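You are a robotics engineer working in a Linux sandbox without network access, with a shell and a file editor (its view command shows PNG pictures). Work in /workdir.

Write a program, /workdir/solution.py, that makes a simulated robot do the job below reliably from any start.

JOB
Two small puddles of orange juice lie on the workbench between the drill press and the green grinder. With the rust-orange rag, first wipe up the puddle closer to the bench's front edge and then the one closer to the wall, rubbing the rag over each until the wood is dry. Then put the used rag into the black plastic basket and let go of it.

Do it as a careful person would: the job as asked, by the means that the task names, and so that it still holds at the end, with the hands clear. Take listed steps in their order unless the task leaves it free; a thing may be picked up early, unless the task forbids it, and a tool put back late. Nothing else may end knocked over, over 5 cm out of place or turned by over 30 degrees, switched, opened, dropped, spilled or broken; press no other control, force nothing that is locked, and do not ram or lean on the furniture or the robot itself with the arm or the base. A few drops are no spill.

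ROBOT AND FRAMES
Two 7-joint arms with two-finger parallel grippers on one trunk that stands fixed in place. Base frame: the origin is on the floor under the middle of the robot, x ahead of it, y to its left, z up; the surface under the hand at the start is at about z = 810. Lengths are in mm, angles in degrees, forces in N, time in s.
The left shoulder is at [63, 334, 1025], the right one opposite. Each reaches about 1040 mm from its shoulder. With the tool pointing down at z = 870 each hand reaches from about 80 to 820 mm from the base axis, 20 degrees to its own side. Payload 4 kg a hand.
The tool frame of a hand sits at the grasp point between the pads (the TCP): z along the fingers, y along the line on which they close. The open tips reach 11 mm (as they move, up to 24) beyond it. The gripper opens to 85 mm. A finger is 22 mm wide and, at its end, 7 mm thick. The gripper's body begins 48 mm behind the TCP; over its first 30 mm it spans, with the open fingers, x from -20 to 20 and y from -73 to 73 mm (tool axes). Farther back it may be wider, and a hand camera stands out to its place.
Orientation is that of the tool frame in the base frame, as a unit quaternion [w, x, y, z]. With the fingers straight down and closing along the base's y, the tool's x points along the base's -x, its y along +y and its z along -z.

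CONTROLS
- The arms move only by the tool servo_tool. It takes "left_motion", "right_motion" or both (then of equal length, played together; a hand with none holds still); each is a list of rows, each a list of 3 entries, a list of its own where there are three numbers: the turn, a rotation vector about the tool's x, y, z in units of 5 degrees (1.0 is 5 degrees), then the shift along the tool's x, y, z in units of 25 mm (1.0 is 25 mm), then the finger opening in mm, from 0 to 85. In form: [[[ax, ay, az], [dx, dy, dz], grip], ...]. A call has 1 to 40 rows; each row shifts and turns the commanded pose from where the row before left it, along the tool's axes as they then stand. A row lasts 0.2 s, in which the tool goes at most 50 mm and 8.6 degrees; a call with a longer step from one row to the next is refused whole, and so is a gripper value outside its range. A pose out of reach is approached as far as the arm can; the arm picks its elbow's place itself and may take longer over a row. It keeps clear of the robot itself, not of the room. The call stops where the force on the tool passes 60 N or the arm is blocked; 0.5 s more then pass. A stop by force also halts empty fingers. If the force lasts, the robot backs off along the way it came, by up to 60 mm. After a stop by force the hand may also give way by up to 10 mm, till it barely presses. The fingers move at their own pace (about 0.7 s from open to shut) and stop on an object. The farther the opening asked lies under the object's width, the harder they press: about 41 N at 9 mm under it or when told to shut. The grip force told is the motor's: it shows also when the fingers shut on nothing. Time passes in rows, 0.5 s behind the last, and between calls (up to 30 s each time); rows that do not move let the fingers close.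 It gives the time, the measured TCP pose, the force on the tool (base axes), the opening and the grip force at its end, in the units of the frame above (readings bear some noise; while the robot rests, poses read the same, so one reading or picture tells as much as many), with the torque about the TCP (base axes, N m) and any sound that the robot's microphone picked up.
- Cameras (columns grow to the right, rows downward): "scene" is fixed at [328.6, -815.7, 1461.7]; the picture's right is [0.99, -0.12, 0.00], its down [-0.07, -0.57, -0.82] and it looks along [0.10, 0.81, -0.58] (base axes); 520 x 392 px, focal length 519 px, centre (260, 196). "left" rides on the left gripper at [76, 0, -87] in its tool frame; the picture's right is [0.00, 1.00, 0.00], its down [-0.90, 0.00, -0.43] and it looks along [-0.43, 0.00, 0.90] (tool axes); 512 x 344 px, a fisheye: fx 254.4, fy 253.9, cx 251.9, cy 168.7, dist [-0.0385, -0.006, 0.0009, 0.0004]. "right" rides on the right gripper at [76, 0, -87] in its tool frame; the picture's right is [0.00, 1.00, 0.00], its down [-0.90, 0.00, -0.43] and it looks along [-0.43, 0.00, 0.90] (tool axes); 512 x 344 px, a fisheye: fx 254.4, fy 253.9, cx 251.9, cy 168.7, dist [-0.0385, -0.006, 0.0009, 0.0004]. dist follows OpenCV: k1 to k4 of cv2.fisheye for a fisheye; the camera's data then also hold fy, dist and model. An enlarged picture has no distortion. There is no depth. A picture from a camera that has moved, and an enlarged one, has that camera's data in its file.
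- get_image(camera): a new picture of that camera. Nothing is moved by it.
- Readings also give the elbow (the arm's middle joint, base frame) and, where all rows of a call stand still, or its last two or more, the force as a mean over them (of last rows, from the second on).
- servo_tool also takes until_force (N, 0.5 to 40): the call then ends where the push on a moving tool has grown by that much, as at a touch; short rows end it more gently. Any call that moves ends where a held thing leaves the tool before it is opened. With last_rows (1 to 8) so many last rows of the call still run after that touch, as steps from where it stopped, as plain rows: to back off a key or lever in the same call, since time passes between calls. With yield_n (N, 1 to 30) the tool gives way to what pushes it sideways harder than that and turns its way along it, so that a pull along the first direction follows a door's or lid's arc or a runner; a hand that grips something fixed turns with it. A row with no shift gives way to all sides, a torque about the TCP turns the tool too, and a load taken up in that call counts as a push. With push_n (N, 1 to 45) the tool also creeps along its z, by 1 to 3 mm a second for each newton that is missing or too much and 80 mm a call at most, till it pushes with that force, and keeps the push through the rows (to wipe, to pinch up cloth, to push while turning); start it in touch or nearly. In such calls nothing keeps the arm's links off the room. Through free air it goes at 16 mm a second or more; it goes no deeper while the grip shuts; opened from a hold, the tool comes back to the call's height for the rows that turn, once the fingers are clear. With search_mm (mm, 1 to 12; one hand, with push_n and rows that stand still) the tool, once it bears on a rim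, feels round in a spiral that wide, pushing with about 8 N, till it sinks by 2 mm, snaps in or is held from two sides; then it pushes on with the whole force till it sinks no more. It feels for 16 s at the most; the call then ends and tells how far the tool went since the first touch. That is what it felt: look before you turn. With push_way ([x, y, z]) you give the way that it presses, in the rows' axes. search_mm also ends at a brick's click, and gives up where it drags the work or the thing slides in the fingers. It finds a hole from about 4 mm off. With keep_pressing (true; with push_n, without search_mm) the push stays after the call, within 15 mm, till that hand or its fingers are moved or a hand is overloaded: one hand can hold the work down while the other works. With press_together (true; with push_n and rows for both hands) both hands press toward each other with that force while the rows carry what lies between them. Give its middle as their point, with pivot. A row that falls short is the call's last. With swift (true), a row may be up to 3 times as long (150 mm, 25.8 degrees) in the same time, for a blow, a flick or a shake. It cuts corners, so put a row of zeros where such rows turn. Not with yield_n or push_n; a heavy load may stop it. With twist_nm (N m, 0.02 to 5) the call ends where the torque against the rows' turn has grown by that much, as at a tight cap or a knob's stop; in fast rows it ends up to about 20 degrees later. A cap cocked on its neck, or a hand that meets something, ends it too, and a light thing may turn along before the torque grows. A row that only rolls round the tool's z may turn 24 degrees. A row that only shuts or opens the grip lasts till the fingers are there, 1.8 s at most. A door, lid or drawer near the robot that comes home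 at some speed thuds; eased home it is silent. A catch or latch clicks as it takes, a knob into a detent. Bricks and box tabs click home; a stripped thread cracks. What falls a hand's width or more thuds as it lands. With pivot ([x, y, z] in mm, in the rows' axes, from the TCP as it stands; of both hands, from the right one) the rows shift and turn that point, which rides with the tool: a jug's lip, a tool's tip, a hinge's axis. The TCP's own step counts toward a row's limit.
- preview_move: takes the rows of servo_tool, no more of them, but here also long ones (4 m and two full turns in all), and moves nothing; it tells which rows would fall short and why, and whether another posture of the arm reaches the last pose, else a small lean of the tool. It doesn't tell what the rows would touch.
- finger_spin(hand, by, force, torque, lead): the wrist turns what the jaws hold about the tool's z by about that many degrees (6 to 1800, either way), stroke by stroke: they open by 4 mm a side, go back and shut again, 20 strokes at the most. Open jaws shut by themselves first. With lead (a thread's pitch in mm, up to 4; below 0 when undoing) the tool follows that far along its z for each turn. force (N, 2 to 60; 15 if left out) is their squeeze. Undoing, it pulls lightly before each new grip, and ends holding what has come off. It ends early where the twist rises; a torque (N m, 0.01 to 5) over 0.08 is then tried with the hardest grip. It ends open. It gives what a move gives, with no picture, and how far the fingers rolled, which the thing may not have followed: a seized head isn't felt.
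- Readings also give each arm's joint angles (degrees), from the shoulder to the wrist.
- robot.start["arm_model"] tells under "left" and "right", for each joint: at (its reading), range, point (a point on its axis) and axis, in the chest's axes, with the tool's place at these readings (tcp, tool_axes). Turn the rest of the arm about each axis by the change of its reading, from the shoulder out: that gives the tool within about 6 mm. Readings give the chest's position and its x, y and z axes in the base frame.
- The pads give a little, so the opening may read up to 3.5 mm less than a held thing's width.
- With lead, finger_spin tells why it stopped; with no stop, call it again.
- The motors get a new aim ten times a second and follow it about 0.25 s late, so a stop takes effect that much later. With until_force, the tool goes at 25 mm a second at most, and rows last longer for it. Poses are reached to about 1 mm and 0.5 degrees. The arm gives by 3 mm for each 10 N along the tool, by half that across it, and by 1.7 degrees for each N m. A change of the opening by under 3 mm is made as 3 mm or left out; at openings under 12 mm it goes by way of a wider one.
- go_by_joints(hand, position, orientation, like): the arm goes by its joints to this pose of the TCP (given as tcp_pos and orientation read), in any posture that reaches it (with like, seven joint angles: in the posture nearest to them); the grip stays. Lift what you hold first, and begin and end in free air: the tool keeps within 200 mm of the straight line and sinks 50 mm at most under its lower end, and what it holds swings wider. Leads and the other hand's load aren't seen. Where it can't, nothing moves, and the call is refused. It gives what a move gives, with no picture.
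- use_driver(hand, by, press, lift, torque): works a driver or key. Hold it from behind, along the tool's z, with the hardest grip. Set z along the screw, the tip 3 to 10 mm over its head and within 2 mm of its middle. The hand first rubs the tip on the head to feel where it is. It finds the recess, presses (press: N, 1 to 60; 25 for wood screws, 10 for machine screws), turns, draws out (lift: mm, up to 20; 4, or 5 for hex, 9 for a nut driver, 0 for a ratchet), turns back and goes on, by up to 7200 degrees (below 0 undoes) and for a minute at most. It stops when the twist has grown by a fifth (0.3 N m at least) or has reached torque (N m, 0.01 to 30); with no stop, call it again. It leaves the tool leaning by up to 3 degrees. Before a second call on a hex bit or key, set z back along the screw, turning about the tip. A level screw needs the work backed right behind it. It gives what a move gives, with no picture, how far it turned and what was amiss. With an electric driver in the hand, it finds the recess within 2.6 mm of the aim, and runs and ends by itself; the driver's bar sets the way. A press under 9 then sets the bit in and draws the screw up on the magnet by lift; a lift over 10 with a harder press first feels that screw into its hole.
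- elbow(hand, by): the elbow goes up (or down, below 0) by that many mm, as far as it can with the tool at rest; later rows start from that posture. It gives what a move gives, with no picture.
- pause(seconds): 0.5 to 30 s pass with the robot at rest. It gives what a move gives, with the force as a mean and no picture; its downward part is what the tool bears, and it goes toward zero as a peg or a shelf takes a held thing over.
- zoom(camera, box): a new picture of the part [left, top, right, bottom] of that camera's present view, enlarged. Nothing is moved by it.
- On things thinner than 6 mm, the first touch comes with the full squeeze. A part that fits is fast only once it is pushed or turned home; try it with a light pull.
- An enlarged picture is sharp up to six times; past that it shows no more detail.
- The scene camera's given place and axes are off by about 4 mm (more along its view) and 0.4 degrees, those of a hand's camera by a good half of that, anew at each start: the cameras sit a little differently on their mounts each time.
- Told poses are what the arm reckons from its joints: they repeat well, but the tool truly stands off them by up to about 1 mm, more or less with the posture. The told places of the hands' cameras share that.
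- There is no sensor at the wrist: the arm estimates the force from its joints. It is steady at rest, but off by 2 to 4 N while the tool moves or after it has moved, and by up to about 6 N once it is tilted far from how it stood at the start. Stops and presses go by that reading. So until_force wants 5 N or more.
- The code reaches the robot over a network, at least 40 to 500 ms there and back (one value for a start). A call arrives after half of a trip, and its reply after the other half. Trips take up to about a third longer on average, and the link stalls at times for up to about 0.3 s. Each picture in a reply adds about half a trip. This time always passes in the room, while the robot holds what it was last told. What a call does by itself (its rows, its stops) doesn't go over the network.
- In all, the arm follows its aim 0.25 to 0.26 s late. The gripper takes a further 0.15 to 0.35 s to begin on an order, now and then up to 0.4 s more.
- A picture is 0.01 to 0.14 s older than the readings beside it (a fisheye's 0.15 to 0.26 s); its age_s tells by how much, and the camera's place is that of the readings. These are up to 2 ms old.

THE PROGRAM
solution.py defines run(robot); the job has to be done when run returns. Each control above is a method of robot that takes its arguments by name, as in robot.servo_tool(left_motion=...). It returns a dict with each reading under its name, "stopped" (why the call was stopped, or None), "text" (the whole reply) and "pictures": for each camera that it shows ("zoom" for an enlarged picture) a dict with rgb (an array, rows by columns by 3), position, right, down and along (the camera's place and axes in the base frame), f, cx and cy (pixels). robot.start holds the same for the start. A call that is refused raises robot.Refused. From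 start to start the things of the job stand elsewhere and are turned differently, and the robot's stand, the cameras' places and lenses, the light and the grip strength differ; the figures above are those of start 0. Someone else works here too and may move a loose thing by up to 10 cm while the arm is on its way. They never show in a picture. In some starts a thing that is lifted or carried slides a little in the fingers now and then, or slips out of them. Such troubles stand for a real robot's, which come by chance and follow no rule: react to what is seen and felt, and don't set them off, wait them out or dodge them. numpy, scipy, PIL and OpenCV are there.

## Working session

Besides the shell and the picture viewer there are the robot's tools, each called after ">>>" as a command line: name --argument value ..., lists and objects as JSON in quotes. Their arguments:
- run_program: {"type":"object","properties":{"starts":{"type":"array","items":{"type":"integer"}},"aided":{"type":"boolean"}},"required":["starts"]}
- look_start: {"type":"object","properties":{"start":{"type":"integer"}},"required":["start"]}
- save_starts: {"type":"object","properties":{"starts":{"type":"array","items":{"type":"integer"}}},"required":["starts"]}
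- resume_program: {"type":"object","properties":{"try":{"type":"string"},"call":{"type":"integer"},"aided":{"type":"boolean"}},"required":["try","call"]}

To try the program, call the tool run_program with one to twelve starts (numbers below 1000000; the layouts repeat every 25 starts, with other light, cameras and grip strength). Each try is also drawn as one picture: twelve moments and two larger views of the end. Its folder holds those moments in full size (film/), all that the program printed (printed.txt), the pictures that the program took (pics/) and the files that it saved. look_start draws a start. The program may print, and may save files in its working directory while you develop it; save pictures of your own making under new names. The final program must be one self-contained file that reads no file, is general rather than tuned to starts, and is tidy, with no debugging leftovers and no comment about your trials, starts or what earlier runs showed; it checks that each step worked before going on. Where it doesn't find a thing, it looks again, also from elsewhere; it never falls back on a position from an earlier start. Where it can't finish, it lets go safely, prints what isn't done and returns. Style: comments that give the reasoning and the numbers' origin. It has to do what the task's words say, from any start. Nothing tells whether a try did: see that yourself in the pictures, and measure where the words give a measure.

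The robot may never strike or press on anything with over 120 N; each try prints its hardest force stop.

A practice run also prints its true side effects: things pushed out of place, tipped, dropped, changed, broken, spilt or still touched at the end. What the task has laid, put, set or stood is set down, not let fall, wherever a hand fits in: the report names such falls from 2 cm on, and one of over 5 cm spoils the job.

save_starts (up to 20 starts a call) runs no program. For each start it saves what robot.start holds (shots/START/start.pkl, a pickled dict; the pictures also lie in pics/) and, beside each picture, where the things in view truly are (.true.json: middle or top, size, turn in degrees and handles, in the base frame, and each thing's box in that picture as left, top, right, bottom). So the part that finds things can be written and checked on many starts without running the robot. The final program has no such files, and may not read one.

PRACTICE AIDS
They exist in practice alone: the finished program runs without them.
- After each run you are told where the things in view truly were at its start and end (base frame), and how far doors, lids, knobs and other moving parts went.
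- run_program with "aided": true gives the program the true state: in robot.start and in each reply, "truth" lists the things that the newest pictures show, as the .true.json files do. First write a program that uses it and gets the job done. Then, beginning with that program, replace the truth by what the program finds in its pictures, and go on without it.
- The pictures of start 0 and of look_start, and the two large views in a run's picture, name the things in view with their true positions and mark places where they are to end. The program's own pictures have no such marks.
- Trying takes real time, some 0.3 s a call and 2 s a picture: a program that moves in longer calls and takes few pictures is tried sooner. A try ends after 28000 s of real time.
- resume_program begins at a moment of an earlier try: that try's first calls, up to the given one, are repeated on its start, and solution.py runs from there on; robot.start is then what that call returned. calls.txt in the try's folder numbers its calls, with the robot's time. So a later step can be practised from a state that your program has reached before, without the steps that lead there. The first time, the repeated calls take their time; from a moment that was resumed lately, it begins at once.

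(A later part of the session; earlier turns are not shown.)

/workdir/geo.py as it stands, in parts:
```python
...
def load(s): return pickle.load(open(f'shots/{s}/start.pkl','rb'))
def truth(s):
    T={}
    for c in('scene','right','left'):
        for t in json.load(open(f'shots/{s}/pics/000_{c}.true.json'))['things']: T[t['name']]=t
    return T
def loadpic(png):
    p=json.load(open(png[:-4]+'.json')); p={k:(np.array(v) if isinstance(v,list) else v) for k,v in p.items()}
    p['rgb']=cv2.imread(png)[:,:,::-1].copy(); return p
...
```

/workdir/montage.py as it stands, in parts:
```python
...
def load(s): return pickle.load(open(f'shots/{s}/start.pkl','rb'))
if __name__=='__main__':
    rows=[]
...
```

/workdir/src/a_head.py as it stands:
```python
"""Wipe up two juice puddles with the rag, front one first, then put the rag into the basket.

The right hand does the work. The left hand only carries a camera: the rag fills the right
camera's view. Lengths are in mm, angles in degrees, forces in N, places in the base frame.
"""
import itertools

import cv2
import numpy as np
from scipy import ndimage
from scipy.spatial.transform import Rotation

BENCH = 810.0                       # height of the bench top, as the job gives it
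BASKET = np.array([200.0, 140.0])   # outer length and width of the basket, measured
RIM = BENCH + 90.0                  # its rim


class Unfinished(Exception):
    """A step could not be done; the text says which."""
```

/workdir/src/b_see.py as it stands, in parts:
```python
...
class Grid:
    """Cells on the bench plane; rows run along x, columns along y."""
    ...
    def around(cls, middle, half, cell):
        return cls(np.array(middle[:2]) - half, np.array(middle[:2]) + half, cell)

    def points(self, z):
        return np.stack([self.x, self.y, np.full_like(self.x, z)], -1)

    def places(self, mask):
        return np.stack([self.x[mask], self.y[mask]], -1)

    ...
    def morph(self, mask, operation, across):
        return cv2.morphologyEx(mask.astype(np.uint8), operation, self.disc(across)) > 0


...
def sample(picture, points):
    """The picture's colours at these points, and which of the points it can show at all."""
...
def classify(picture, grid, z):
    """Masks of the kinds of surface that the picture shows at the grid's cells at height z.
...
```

```bash
cd /workdir; cat geo.py mont.py; ls runs; ls runs/008_start17 runs/008_start17/pics; nproc; free -g
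```

```text
import numpy as np, cv2, pickle, json
def load(s): return pickle.load(open(f'shots/{s}/start.pkl','rb'))
def truth(s):
    T={}
    for c in('scene','right','left'):
        for t in json.load(open(f'shots/{s}/pics/000_{c}.true.json'))['things']: T[t['name']]=t
    return T
def loadpic(png):
    p=json.load(open(png[:-4]+'.json')); p={k:(np.array(v) if isinstance(v,list) else v) for k,v in p.items()}
    p['rgb']=cv2.imread(png)[:,:,::-1].copy(); return p
def project(p,P):
    d=np.asarray(P,float)-p['position']
    x,y,z=d@p['right'],d@p['down'],d@p['along']
    if p.get('model')=='fisheye':
        r=np.hypot(x,y)+1e-9; th=np.arctan2(r,z); k=p['dist']; t2=th*th
        s=th*(1+t2*(k[0]+t2*(k[1]+t2*(k[2]+t2*k[3]))))/r
        return np.stack([p['cx']+p['f']*s*x,p['cy']+p.get('fy',p['f'])*s*y],-1)
    z=np.where(z>1,z,np.nan)
    return np.stack([p['cx']+p['f']*x/z,p['cy']+p.get('fy',p['f'])*y/z],-1)
def ortho(p,x0,x1,y0,y1,z=810,res=1.0):
    # rows: x decreasing (far at top), cols: y decreasing
    X,Y=np.meshgrid(np.arange(x1,x0,-res),np.arange(y1,y0,-res),indexing='ij')
    uv=np.nan_to_num(project(p,np.stack([X,Y,np.full_like(X,z)],-1)),nan=-10).astype(np.float32)
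    return cv2.remap(p['rgb'],uv[...,0],uv[...,1],cv2.INTER_CUBIC)
def grid(im,x0,x1,y0,y1,res,step=100):
    im=im.copy()
    for x in range(int(np.ceil(x0/step)*step),int(x1),step):
        r=int((x1-x)/res); cv2.line(im,(0,r),(8,r),(0,255,255),1); cv2.putText(im,str(x),(9,r+4),0,.35,(0,255,255),1)
        for y in range(int(np.ceil(y0/step)*step),int(y1),step):
            cv2.drawMarker(im,(int((y1-y)/res),r),(0,255,255),0,5)
    for y in range(int(np.ceil(y0/step)*step),int(y1),step):
        c=int((y1-y)/res); cv2.putText(im,str(y),(c-10,10),0,.35,(0,255,255),1)
    return im
def ray(p,uv):
    x=(uv[0]-p['cx'])/p['f']; y=(uv[1]-p['cy'])/p.get('fy',p['f'])
    if p.get('model')=='fisheye':
        rd=np.hypot(x,y); th=rd; k=p['dist']
        for _ in range(20):
            t2=th*th; th=rd/(1+t2*(k[0]+t2*(k[1]+t2*(k[2]+t2*k[3]))))
        v=np.array([x/rd*np.sin(th),y/rd*np.sin(th),np.cos(th)])
    else: v=np.array([x,y,1.])
    d=v[0]*p['right']+v[1]*p['down']+v[2]*p['along']; return d/np.linalg.norm(d)
def tri(obs):
    A=np.zeros((3,3));b=np.zeros(3)
    for p,uv in obs:
        d=ray(p,uv);M=np.eye(3)-np.outer(d,d);A+=M;b+=M@p['position']
    return np.linalg.solve(A,b)
def drawbox(im,p,lo,hi,s,col=(0,255,255),R=np.eye(3),t=0):
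    c=np.array([[x,y,z] for x in(lo[0],hi[0]) for y in(lo[1],hi[1]) for z in(lo[2],hi[2])],float)@R.T+t
    for i in range(8):
        for b in(1,2,4):
            if not i&b:
                P=c[i]+np.linspace(0,1,12)[:,None]*(c[i|b]-c[i]); uv=project(p,P)
                if np.isfinite(uv).all(): cv2.polylines(im,[((uv+.5)*s).astype(np.int32)],False,col,1,cv2.LINE_AA)
import sys,cv2,numpy as np
out,cols,w=sys.argv[1],int(sys.argv[2]),int(sys.argv[3])
ims=[]
for f in sys.argv[4:]:
    im=cv2.imread(f); h=int(w*0.77); s=min(w/im.shape[1],h/im.shape[0])
    im=cv2.resize(im,None,fx=s,fy=s,interpolation=cv2.INTER_AREA if s<1 else cv2.INTER_CUBIC)[:h,:w]
    im=cv2.copyMakeBorder(im,0,h-im.shape[0],0,w-im.shape[1],0)
    cv2.putText(im,f.split('/')[-1][:-4],(3,14),0,.5,(0,255,255),1); ims.append(im)
while len(ims)%cols: ims.append(ims[0]*0)
cv2.imwrite(out,np.vstack([np.hstack(ims[i:i+cols]) for i in range(0,len(ims),cols)]))
003_start22
004_start22
005_start22
006_start10
007_start22
008_start0
008_start12
008_start14
008_start17
008_start18
008_start2
008_start22
008_start24
008_start6
008_start7
runs/008_start17:
calls.txt
film
film.png
pics
printed.txt
solution.py
survey.pkl

runs/008_start17/pics:
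000_left.json
000_left.png
000_right.json
000_right.png
000_scene.json
000_scene.png
004_left.json
004_left.png
005_zoom.json
005_zoom.png
006_zoom.json
006_zoom.png
007_zoom.json
007_zoom.png
008_zoom.json
008_zoom.png
009_zoom.json
009_zoom.png
010_zoom.json
010_zoom.png
012_right.json
012_right.png
013_zoom.json
013_zoom.png
014_zoom.json
014_zoom.png
015_zoom.json
015_zoom.png
016_zoom.json
016_zoom.png
017_zoom.json
017_zoom.png
019_zoom.json
019_zoom.png
020_scene.json
020_scene.png
2
               total        used        free      shared  buff/cache   available
Mem:               3           0           3           0           0           3
Swap:              0           0           0
```

```bash
cd /workdir; python3 mont.py view/a.png 3 560 runs/008_start17/pics/{004_left,012_right,020_scene}.png runs/008_start12/pics/{004_left,012_right,020_scene}.png runs/008_start7/pics/{004_left,012_right,020_scene}.png
```

```text
[ WARN:0@0.027] global loadsave.cpp:275 findDecoder imread_('runs/008_start12/pics/004_left.png'): can't open/read file: check file path/integrity
Traceback (most recent call last):
  File "/workdir/mont.py", line 5, in <module>
    im=cv2.imread(f); h=int(w*0.77); s=min(w/im.shape[1],h/im.shape[0])
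                                             ^^^^^^^^
AttributeError: 'NoneType' object has no attribute 'shape'
```

View /workdir/view/a.png

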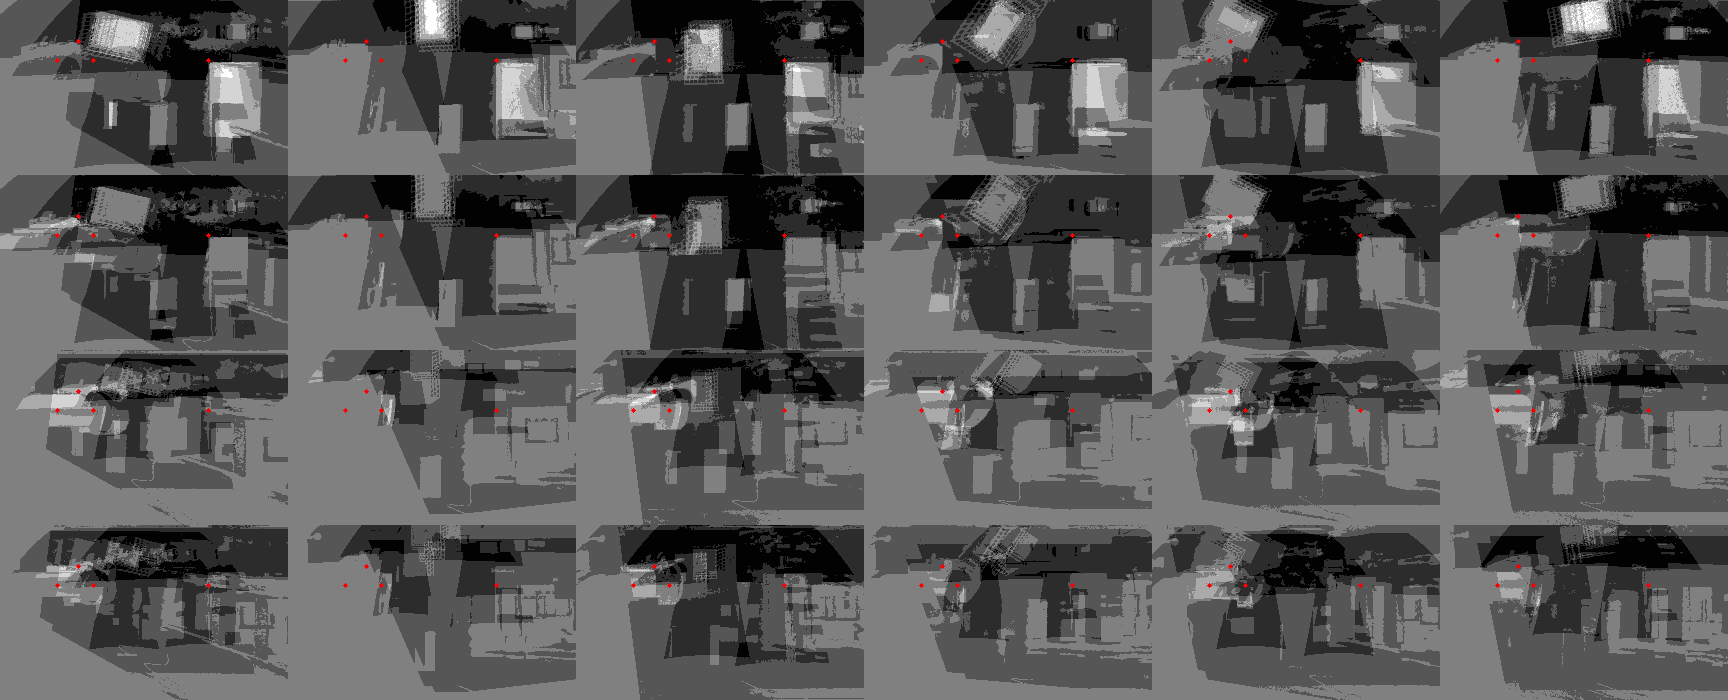

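```bash
cd /workdir; cat > t_s.py <<'E'
import pickle,cv2,numpy as np,sys
rows=[]
for s in map(int,sys.argv[1:]):
    d=pickle.load(open(f'runs/008_start{s}/survey.pkl','rb'))
    r=[]
    for v in d['views']:
        im=v['rgb'][:,:,::-1]; im=cv2.resize(im,(int(im.shape[1]*380/im.shape[0]),380),interpolation=cv2.INTER_CUBIC).copy()
        cv2.putText(im,f"{s} {v['camera']}",(3,14),0,.5,(0,255,255),1); r.append(im)
    rows.append(np.hstack(r))
cv2.imwrite('view/a.png',np.vstack(rows))
E
python3 t_s.py 17 12 7
```

```text
(no output)
```

View /workdir/view/a.png

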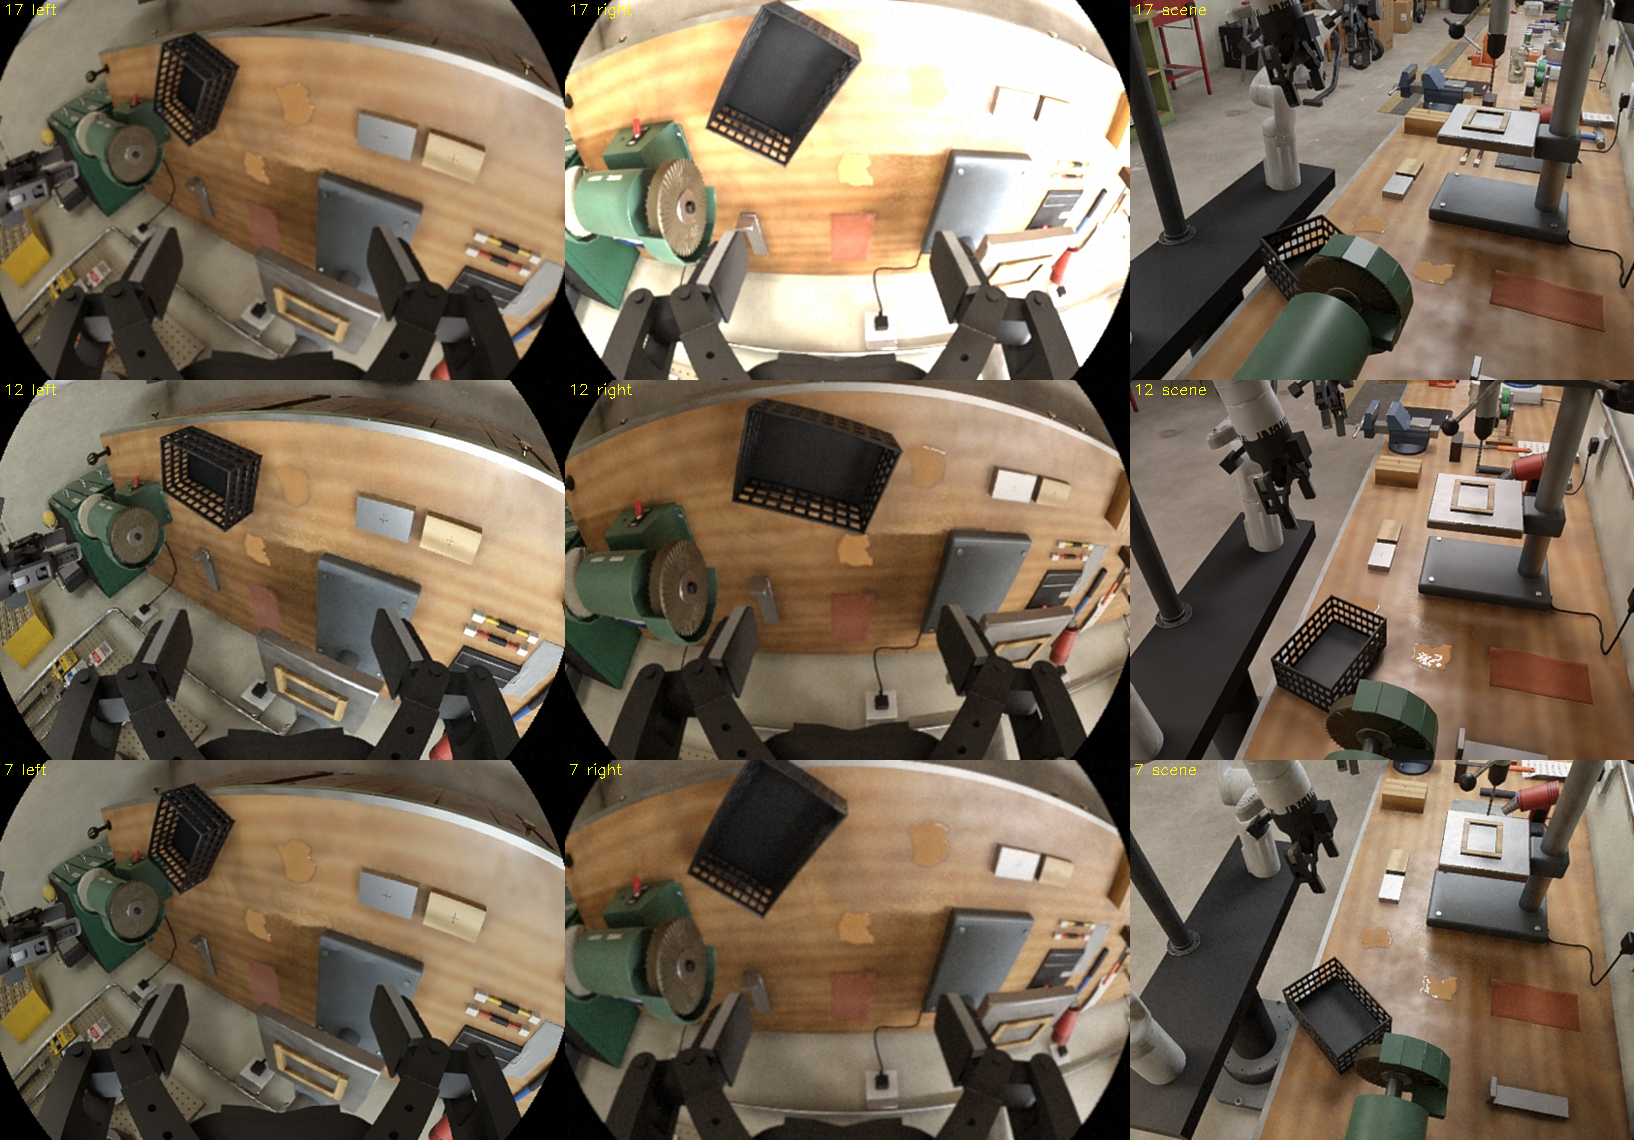

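```bash
cd /workdir; cat t_see.py; cat > t_m.py <<'E'
import pickle,cv2,numpy as np,sys
from geo import truth
for f in ('a_head','b_see'): exec(open(f'src/{f}.py').read())
def offset(s):
    T=truth(s)
    k=[n for n in T if 'rag' in n][0]
    t=T[k]; p=np.array(t.get('middle',t.get('top')))[:2]
    return np.round((p-(770,-52))/50)*50
if __name__=='__main__':
  rows=[]
  for s in map(int,sys.argv[1:]):
    d=pickle.load(open(f'runs/008_start{s}/survey.pkl','rb')); o=offset(s)
    g=Grid(o+(260,-200),o+(700,160),1.0)
    r=[]
    for k in (0,6):
        im=np.zeros(g.x.shape+(3,),np.float32)
        for t in d['tiles'][k:k+6]:
            c,sh=sample(t,g.points(810)); im[sh]=c[sh]
        im=im[::-1,::-1,::-1].astype(np.uint8).copy(); cv2.putText(im,f"{s}",(3,14),0,.5,(0,255,255),1); r.append(im)
    rows.append(np.vstack(r))
  cv2.imwrite('view/a.png',np.hstack(rows))
E
python3 t_m.py 17 12 7 22 6
```

```text
import sys,time
exec(open('src/a_head.py').read()+open('src/b_see.py').read())
from geo import load,truth
for s in map(int,sys.argv[1:]):
    d=load(s); T=truth(s); off=np.array(T['shop rag']['centre'][:2])-[770,-52]
    P=[dict(p,camera=c) for c,p in d['pictures'].items()]
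    t=time.time()
    a=find_corner(P,'steel',30,1,160); g=find_corner(P,'green',60,-1,120); b=find_basket(P)
    B=T['plastic basket']
    print(s,'drill %.2f'%a[0],a[1]-off,'grinder %.2f'%g[0],g[1]-off,'basket %.2f'%b[0],b[1]-B['centre'][:2],(b[2]-B['yaw']+90)%180-90,'%.1fs'%(time.time()-t))Traceback (most recent call last):
  File "/workdir/t_m.py", line 12, in <module>
    d=pickle.load(open(f'runs/008_start{s}/survey.pkl','rb')); o=offset(s)
                                                                 ~~~~~~^^^
  File "/workdir/t_m.py", line 7, in offset
    t=T[k]; p=np.array(t.get('middle',t.get('top')))[:2]
              ~~~~~~~~~~~~~~~~~~~~~~~~~~~~~~~~~~~~~~^^^^
IndexError: too many indices for array: array is 0-dimensional, but 1 were indexed
```

View /workdir/view/a.png

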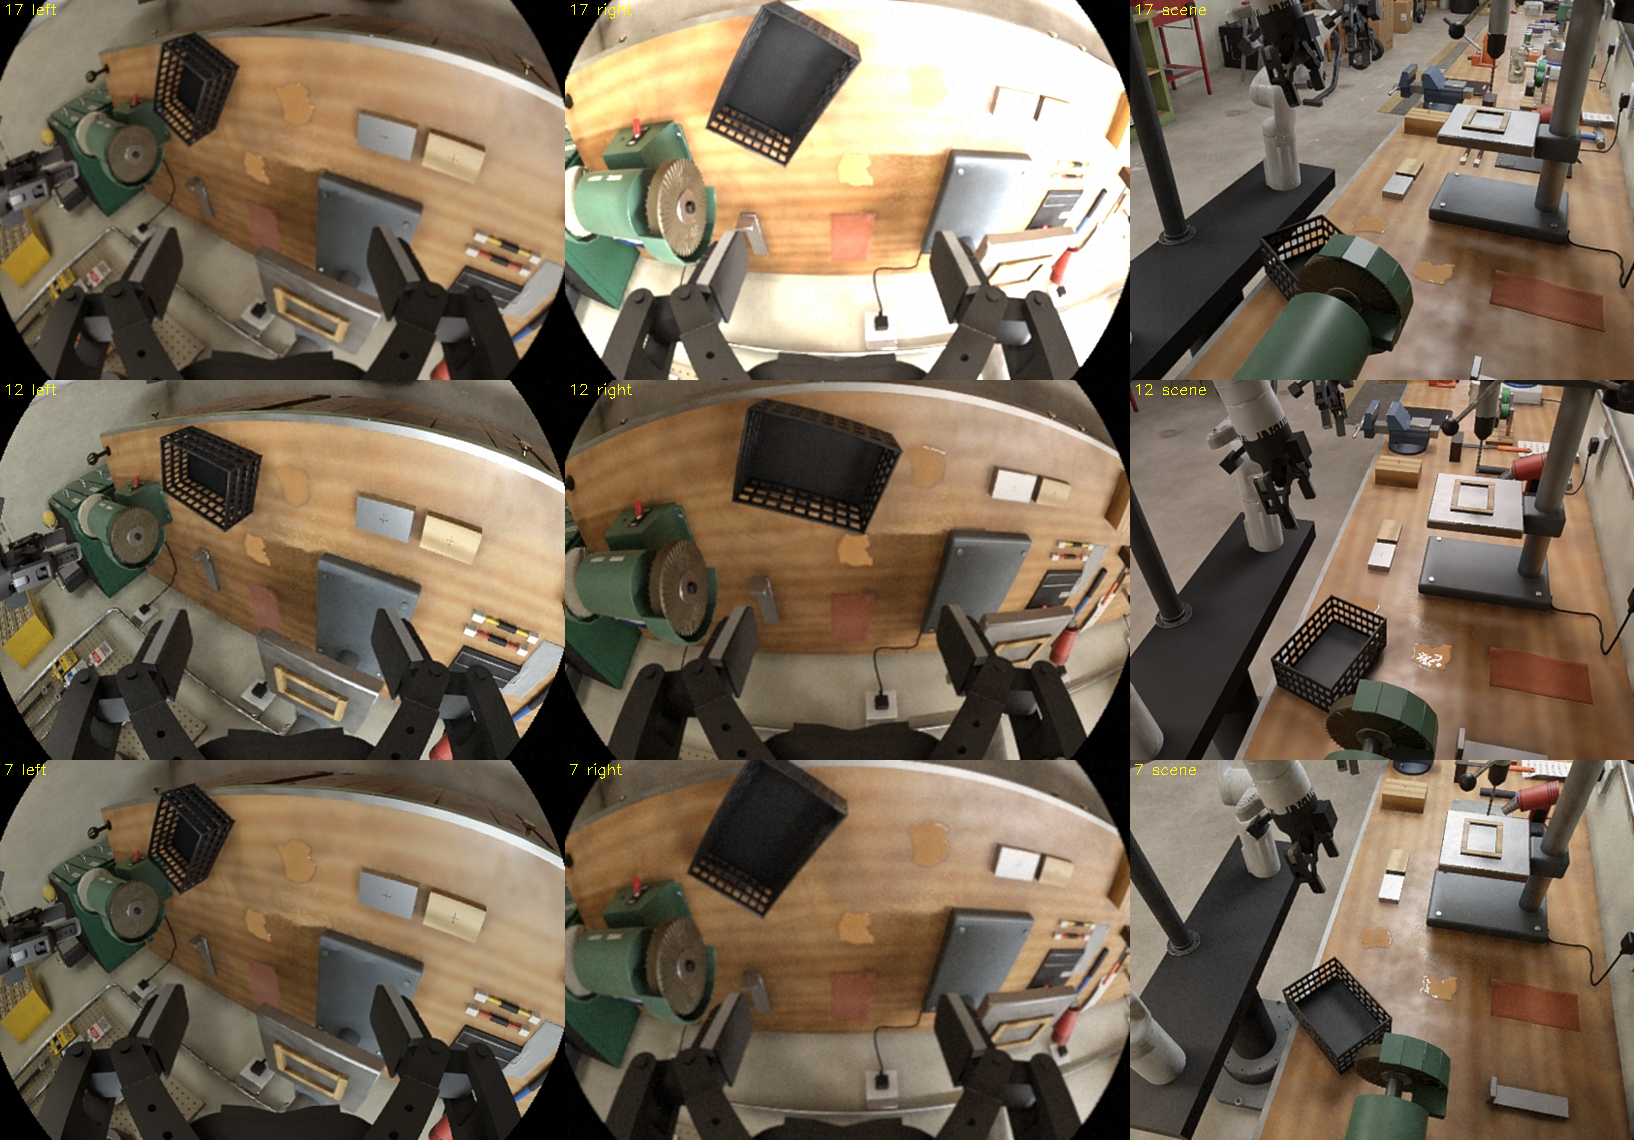

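```bash
cd /workdir; python3 - <<'E'
s=open('t_m.py').read()
s=s.replace("""    k=[n for n in T if 'rag' in n][0]
    t=T[k]; p=np.array(t.get('middle',t.get('top')))[:2]
""","""    p=np.array(T['shop rag']['centre'][:2])
""").replace("T=truth(s)","T=truth(s%25)")
open('t_m.py','w').write(s)
E
python3 t_m.py 17 12 7 22 6 && echo ok
```

```text
ok
```

View /workdir/view/a.png

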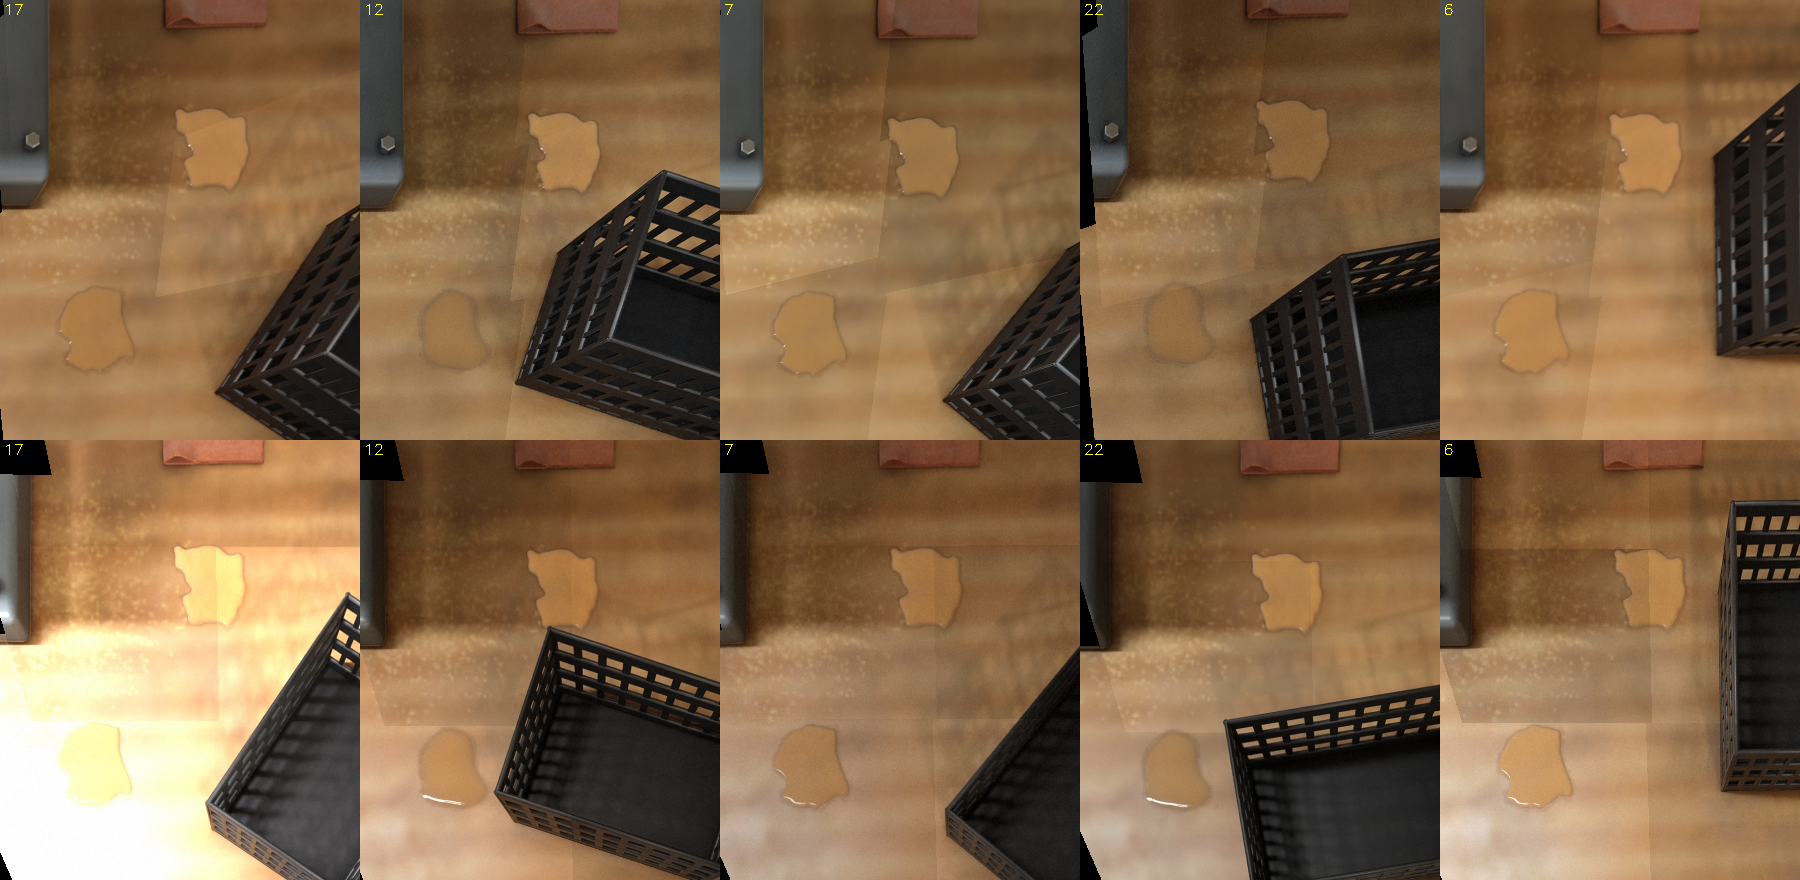

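```bash
cd /workdir; cat > t_f.py <<'E'
from t_m import *
rows=[]
for s in map(int,sys.argv[1:]):
    d=pickle.load(open(f'runs/008_start{s}/survey.pkl','rb')); o=offset(s)
    g=Grid(o+(260,-200),o+(700,160),2.0)
    r=[]
    for v in d['views']:
        c,sh=sample(v,g.points(810)); L=np.log(c+6)
        sat=cv2.GaussianBlur(L[...,0]+L[...,1]-2*L[...,2],(0,0),1.2)
        sat=sat-cv2.GaussianBlur(sat,(0,0),25)
        gx=ndimage.gaussian_filter(L,(1.0,1.0,0),order=(1,0,0)); gy=ndimage.gaussian_filter(L,(1.0,1.0,0),order=(0,1,0))
        e=np.sqrt((gx**2+gy**2).mean(-1))
        f=lambda a:np.repeat(np.clip(a,0,255)[...,None],3,-1)
        r.append(np.hstack([c[::-1,::-1,::-1],f(128+sat*400)[::-1,::-1],f(e*6000)[::-1,::-1]]))
    rows.append(np.hstack(r))
cv2.imwrite('view/a.png',np.vstack(rows).astype(np.uint8))
E
python3 t_f.py 17 12 7 22 6
```

```text
(no output)
```

View /workdir/view/a.png

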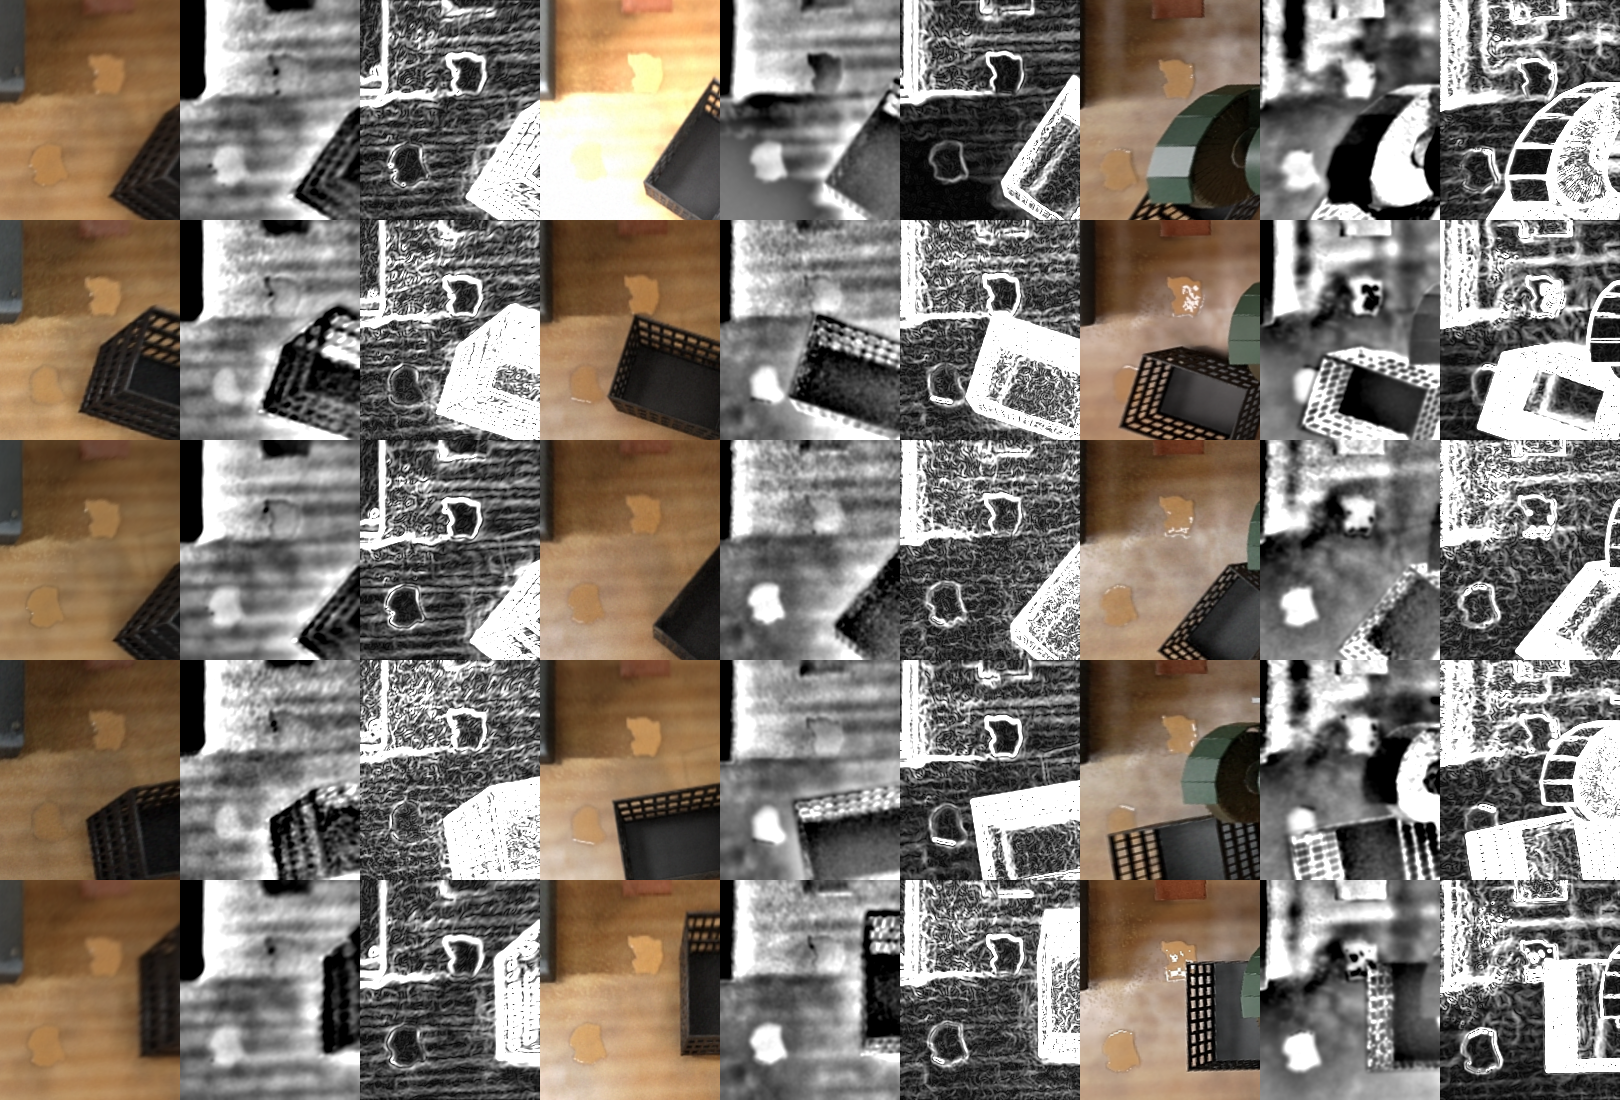

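```bash
cd /workdir; cat > t_f.py <<'E'
from t_m import *
def masked_blur(a,m,s):
    w=cv2.GaussianBlur(m.astype(np.float32),(0,0),s)
    return np.where(w>0.6,cv2.GaussianBlur(np.where(m,a,0).astype(np.float32),(0,0),s)/(w+1e-6),np.nan)
def stand_out(v,g):
    c,sh=sample(v,g.points(810))
    k=classify(v,g,810)
    m=g.morph(k['wood']&(c[...,0]<252),cv2.MORPH_ERODE,6)
    o=np.log(np.maximum(c[...,0]-c[...,2],0)+10)
    inner=masked_blur(o,m,11/g.cell); outer=masked_blur(o,m,6/g.cell)
    ring=np.array([ndimage.shift(outer,np.round(58/g.cell*np.array([np.cos(a),np.sin(a)])),order=0,cval=np.nan) for a in np.arange(16)*np.pi/8])
    n=np.isfinite(ring).sum(0)
    srt=np.sort(np.nan_to_num(inner-ring,nan=9),0)
    sc=np.where((n>=9)&np.isfinite(inner),srt[2],0)
    return c,np.where(m,o,np.nan),sc
if __name__=='__main__':
  rows=[]
  for s in map(int,sys.argv[1:]):
    d=pickle.load(open(f'runs/008_start{s}/survey.pkl','rb')); o=offset(s)
    g=Grid(o+(230,-300),o+(930,200),4.0)
    r=[];tot=0
    f=lambda a:np.repeat(np.clip(np.nan_to_num(a),0,255)[...,None],3,-1)[::-1,::-1]
    for v in d['views']:
        c,ch,sc=stand_out(v,g); tot=tot+np.maximum(sc,0)
        r.append(np.hstack([c[::-1,::-1,::-1],f(128+(ch-np.nanmedian(ch))*300),f(sc*1500)]))
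    r.append(f(tot*700))
    pk=(tot==ndimage.maximum_filter(tot,25))&(tot>0.02)
    print(s,sorted([(round(float(t),2),tuple((p-o).astype(int).tolist())) for t,p in zip(tot[pk],g.places(pk))])[::-1][:4])
    rows.append(np.hstack(r))
  cv2.imwrite('view/a.png',np.vstack(rows).astype(np.uint8))
E
python3 t_f.py 17 12 7 22 6 18 14 24 0 2
```

```text
17 [(0.56, (534, -44)), (0.31, (350, 72)), (0.21, (794, 40)), (0.18, (874, 104))]
12 [(0.76, (554, -44)), (0.54, (362, 68)), (0.29, (870, 88)), (0.27, (790, 20))]
7 [(0.68, (550, -44)), (0.68, (362, 72)), (0.31, (878, 100)), (0.19, (798, 24))]
22 [(0.83, (554, -48)), (0.65, (378, 68)), (0.29, (866, 96)), (0.16, (814, 12))]
6 [(0.75, (358, 72)), (0.72, (550, -52)), (0.28, (758, -300)), (0.24, (866, 92))]
18 [(0.77, (358, 72)), (0.71, (554, -44)), (0.28, (870, 108)), (0.19, (798, 32))]
14 [(0.84, (550, -44)), (0.65, (354, 68)), (0.24, (798, 40)), (0.22, (866, 116))]
24 [(0.78, (558, -48)), (0.38, (358, 68)), (0.2, (874, 104)), (0.19, (798, 28))]
0 [(0.47, (546, -52)), (0.42, (358, 68)), (0.3, (866, 100)), (0.21, (798, 16))]
2 [(0.79, (554, -56)), (0.63, (366, 68)), (0.34, (874, 100)), (0.24, (802, 24))]
```

View /workdir/view/a.png

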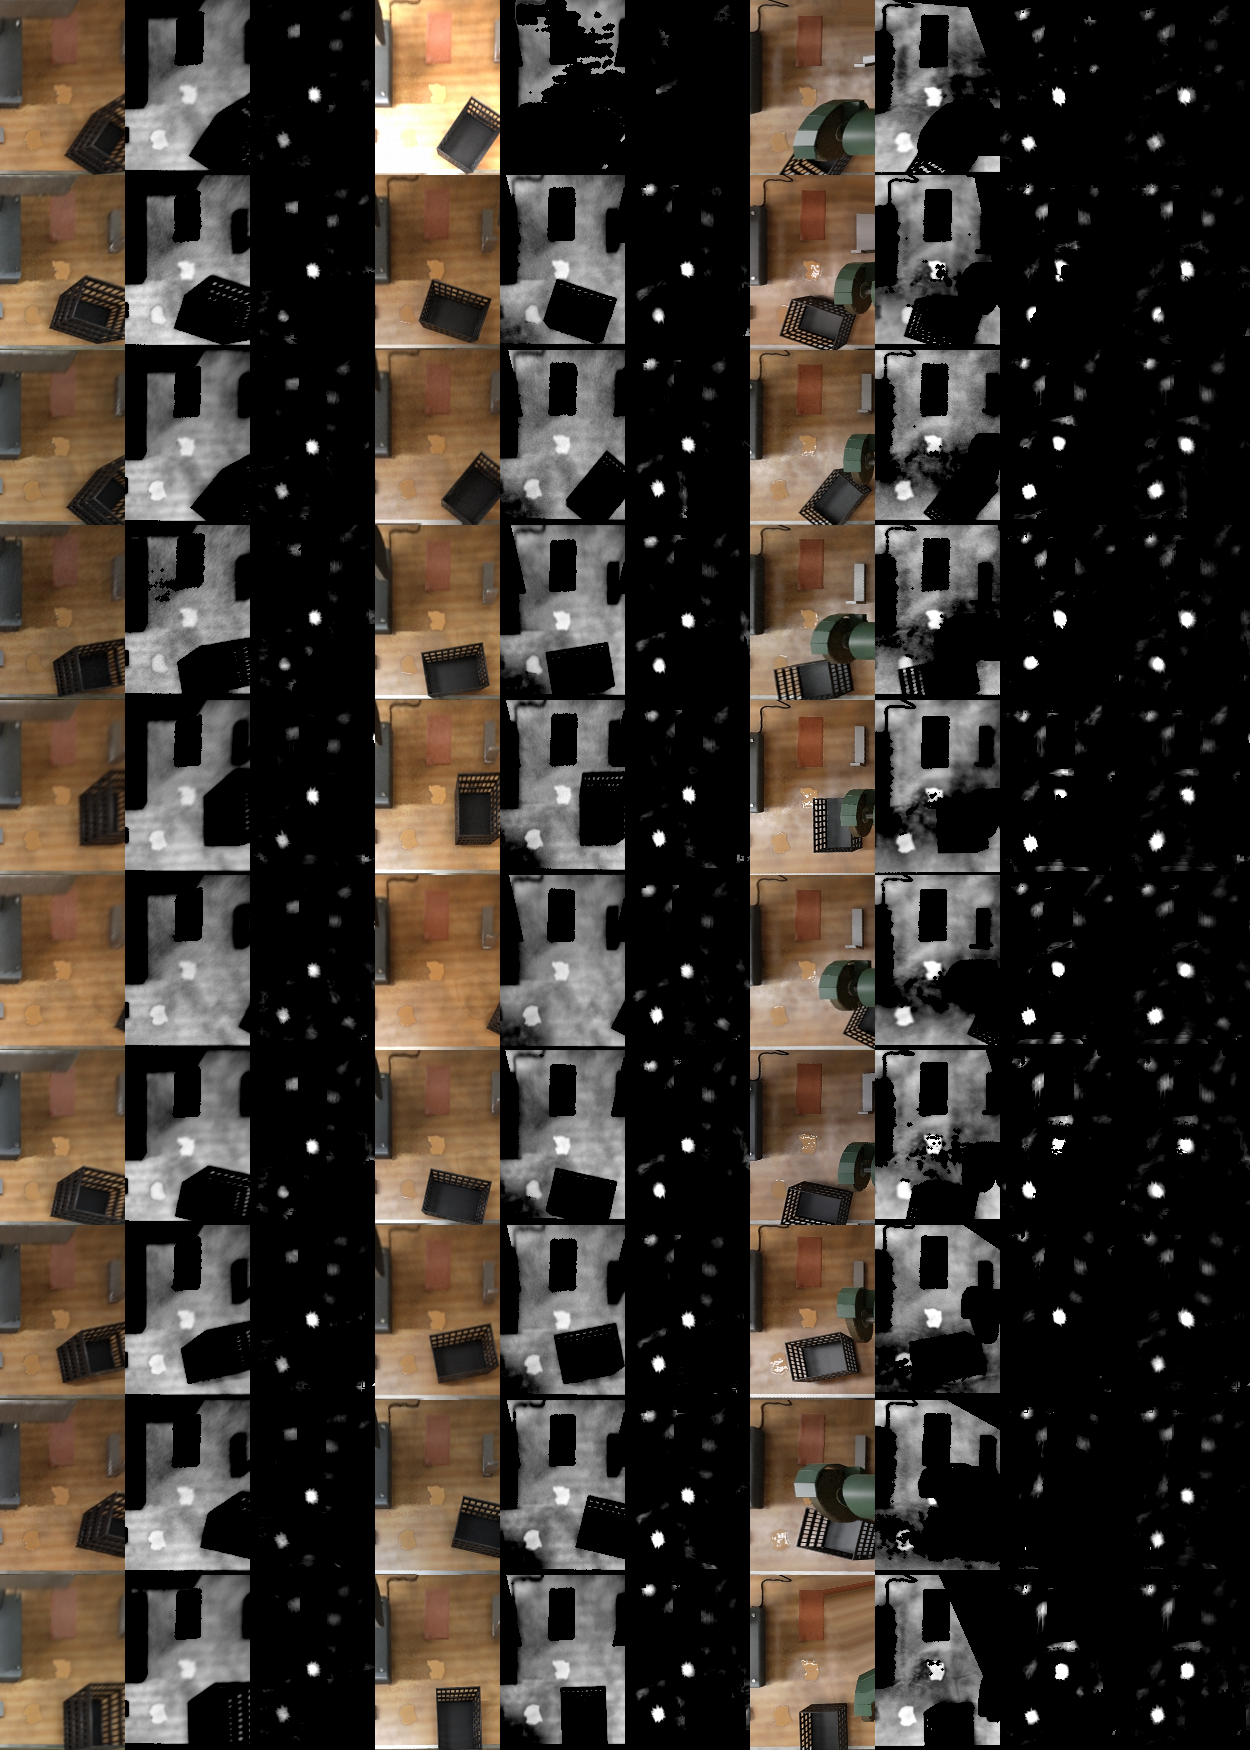

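```bash
cd /workdir; cat > t_r.py <<'E'
from t_m import *
from geo import loadpic
o=offset(22); print(o)
fs=['005_start22/pics/023','005_start22/pics/037','005_start22/pics/049','007_start22/pics/059','007_start22/pics/080','007_start22/pics/099','007_start22/pics/063','007_start22/pics/095']
cols=[]
for f in fs:
    p=loadpic('runs/'+f+'_zoom.png'); p['camera']='scene'
    d=p['along']; t=(810-p['position'][2])/d[2]; mid=p['position']+t*d
    print(f,mid.round(),p['position'].round(),round(p['f']),p['cx'],p['cy'],p['rgb'].shape)
    ray=(256-p['cx'])/p['f']*p['right']+(256-p['cy'])/p['f']*p['down']+p['along']; mid=p['position']+ray*(810-p['position'][2])/ray[2]
    c0=min([o+(368,70),o+(548,-47)],key=lambda q:np.linalg.norm(q-mid[:2]))
    g=Grid.around(c0,70,0.6)
    c,sh=sample(p,g.points(810)); L=np.log(c+6)
    ch=np.log(np.maximum(c[...,0]-c[...,2],0)+10)
    hp=lambda a:cv2.GaussianBlur(a,(0,0),1.5)-cv2.GaussianBlur(a,(0,0),12)
    F=lambda a:np.repeat(np.clip(np.nan_to_num(a),0,255)[...,None],3,-1)[::-1,::-1]
    cols.append(np.vstack([c[::-1,::-1,::-1],F(128+hp(L.mean(-1))*3000),F(128+hp(ch)*2000),F(128+hp(L[...,2]-L[...,0])*3000)]))
cv2.imwrite('view/a.png',np.hstack(cols).astype(np.uint8))
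E
python3 t_r.py
```

```text
[ 50. 100.]
005_start22/pics/023 [460. 249. 810.] [ 207.  462. 1194.] 1213 472.8 223.3 (512, 512, 3)
005_start22/pics/037 [460. 249. 810.] [ 207.  462. 1195.] 1224 477.0 223.0 (512, 512, 3)
005_start22/pics/049 [460. 249. 810.] [ 207.  462. 1195.] 1224 477.0 223.0 (512, 512, 3)
007_start22/pics/059 [488. 210. 810.] [ 304.  210. 1198.] 1060 376.0 436.8 (512, 512, 3)
007_start22/pics/080 [489. 210. 810.] [ 304.  210. 1198.] 1059 376.1 441.4 (512, 512, 3)
007_start22/pics/099 [490. 210. 810.] [ 304.  210. 1198.] 1059 376.1 441.4 (512, 512, 3)
007_start22/pics/063 [488. 210. 810.] [ 304.  211. 1198.] 1188 676.1 -11.3 (512, 512, 3)
007_start22/pics/095 [490. 210. 810.] [ 304.  210. 1198.] 1191 676.6 -6.9 (512, 512, 3)
```

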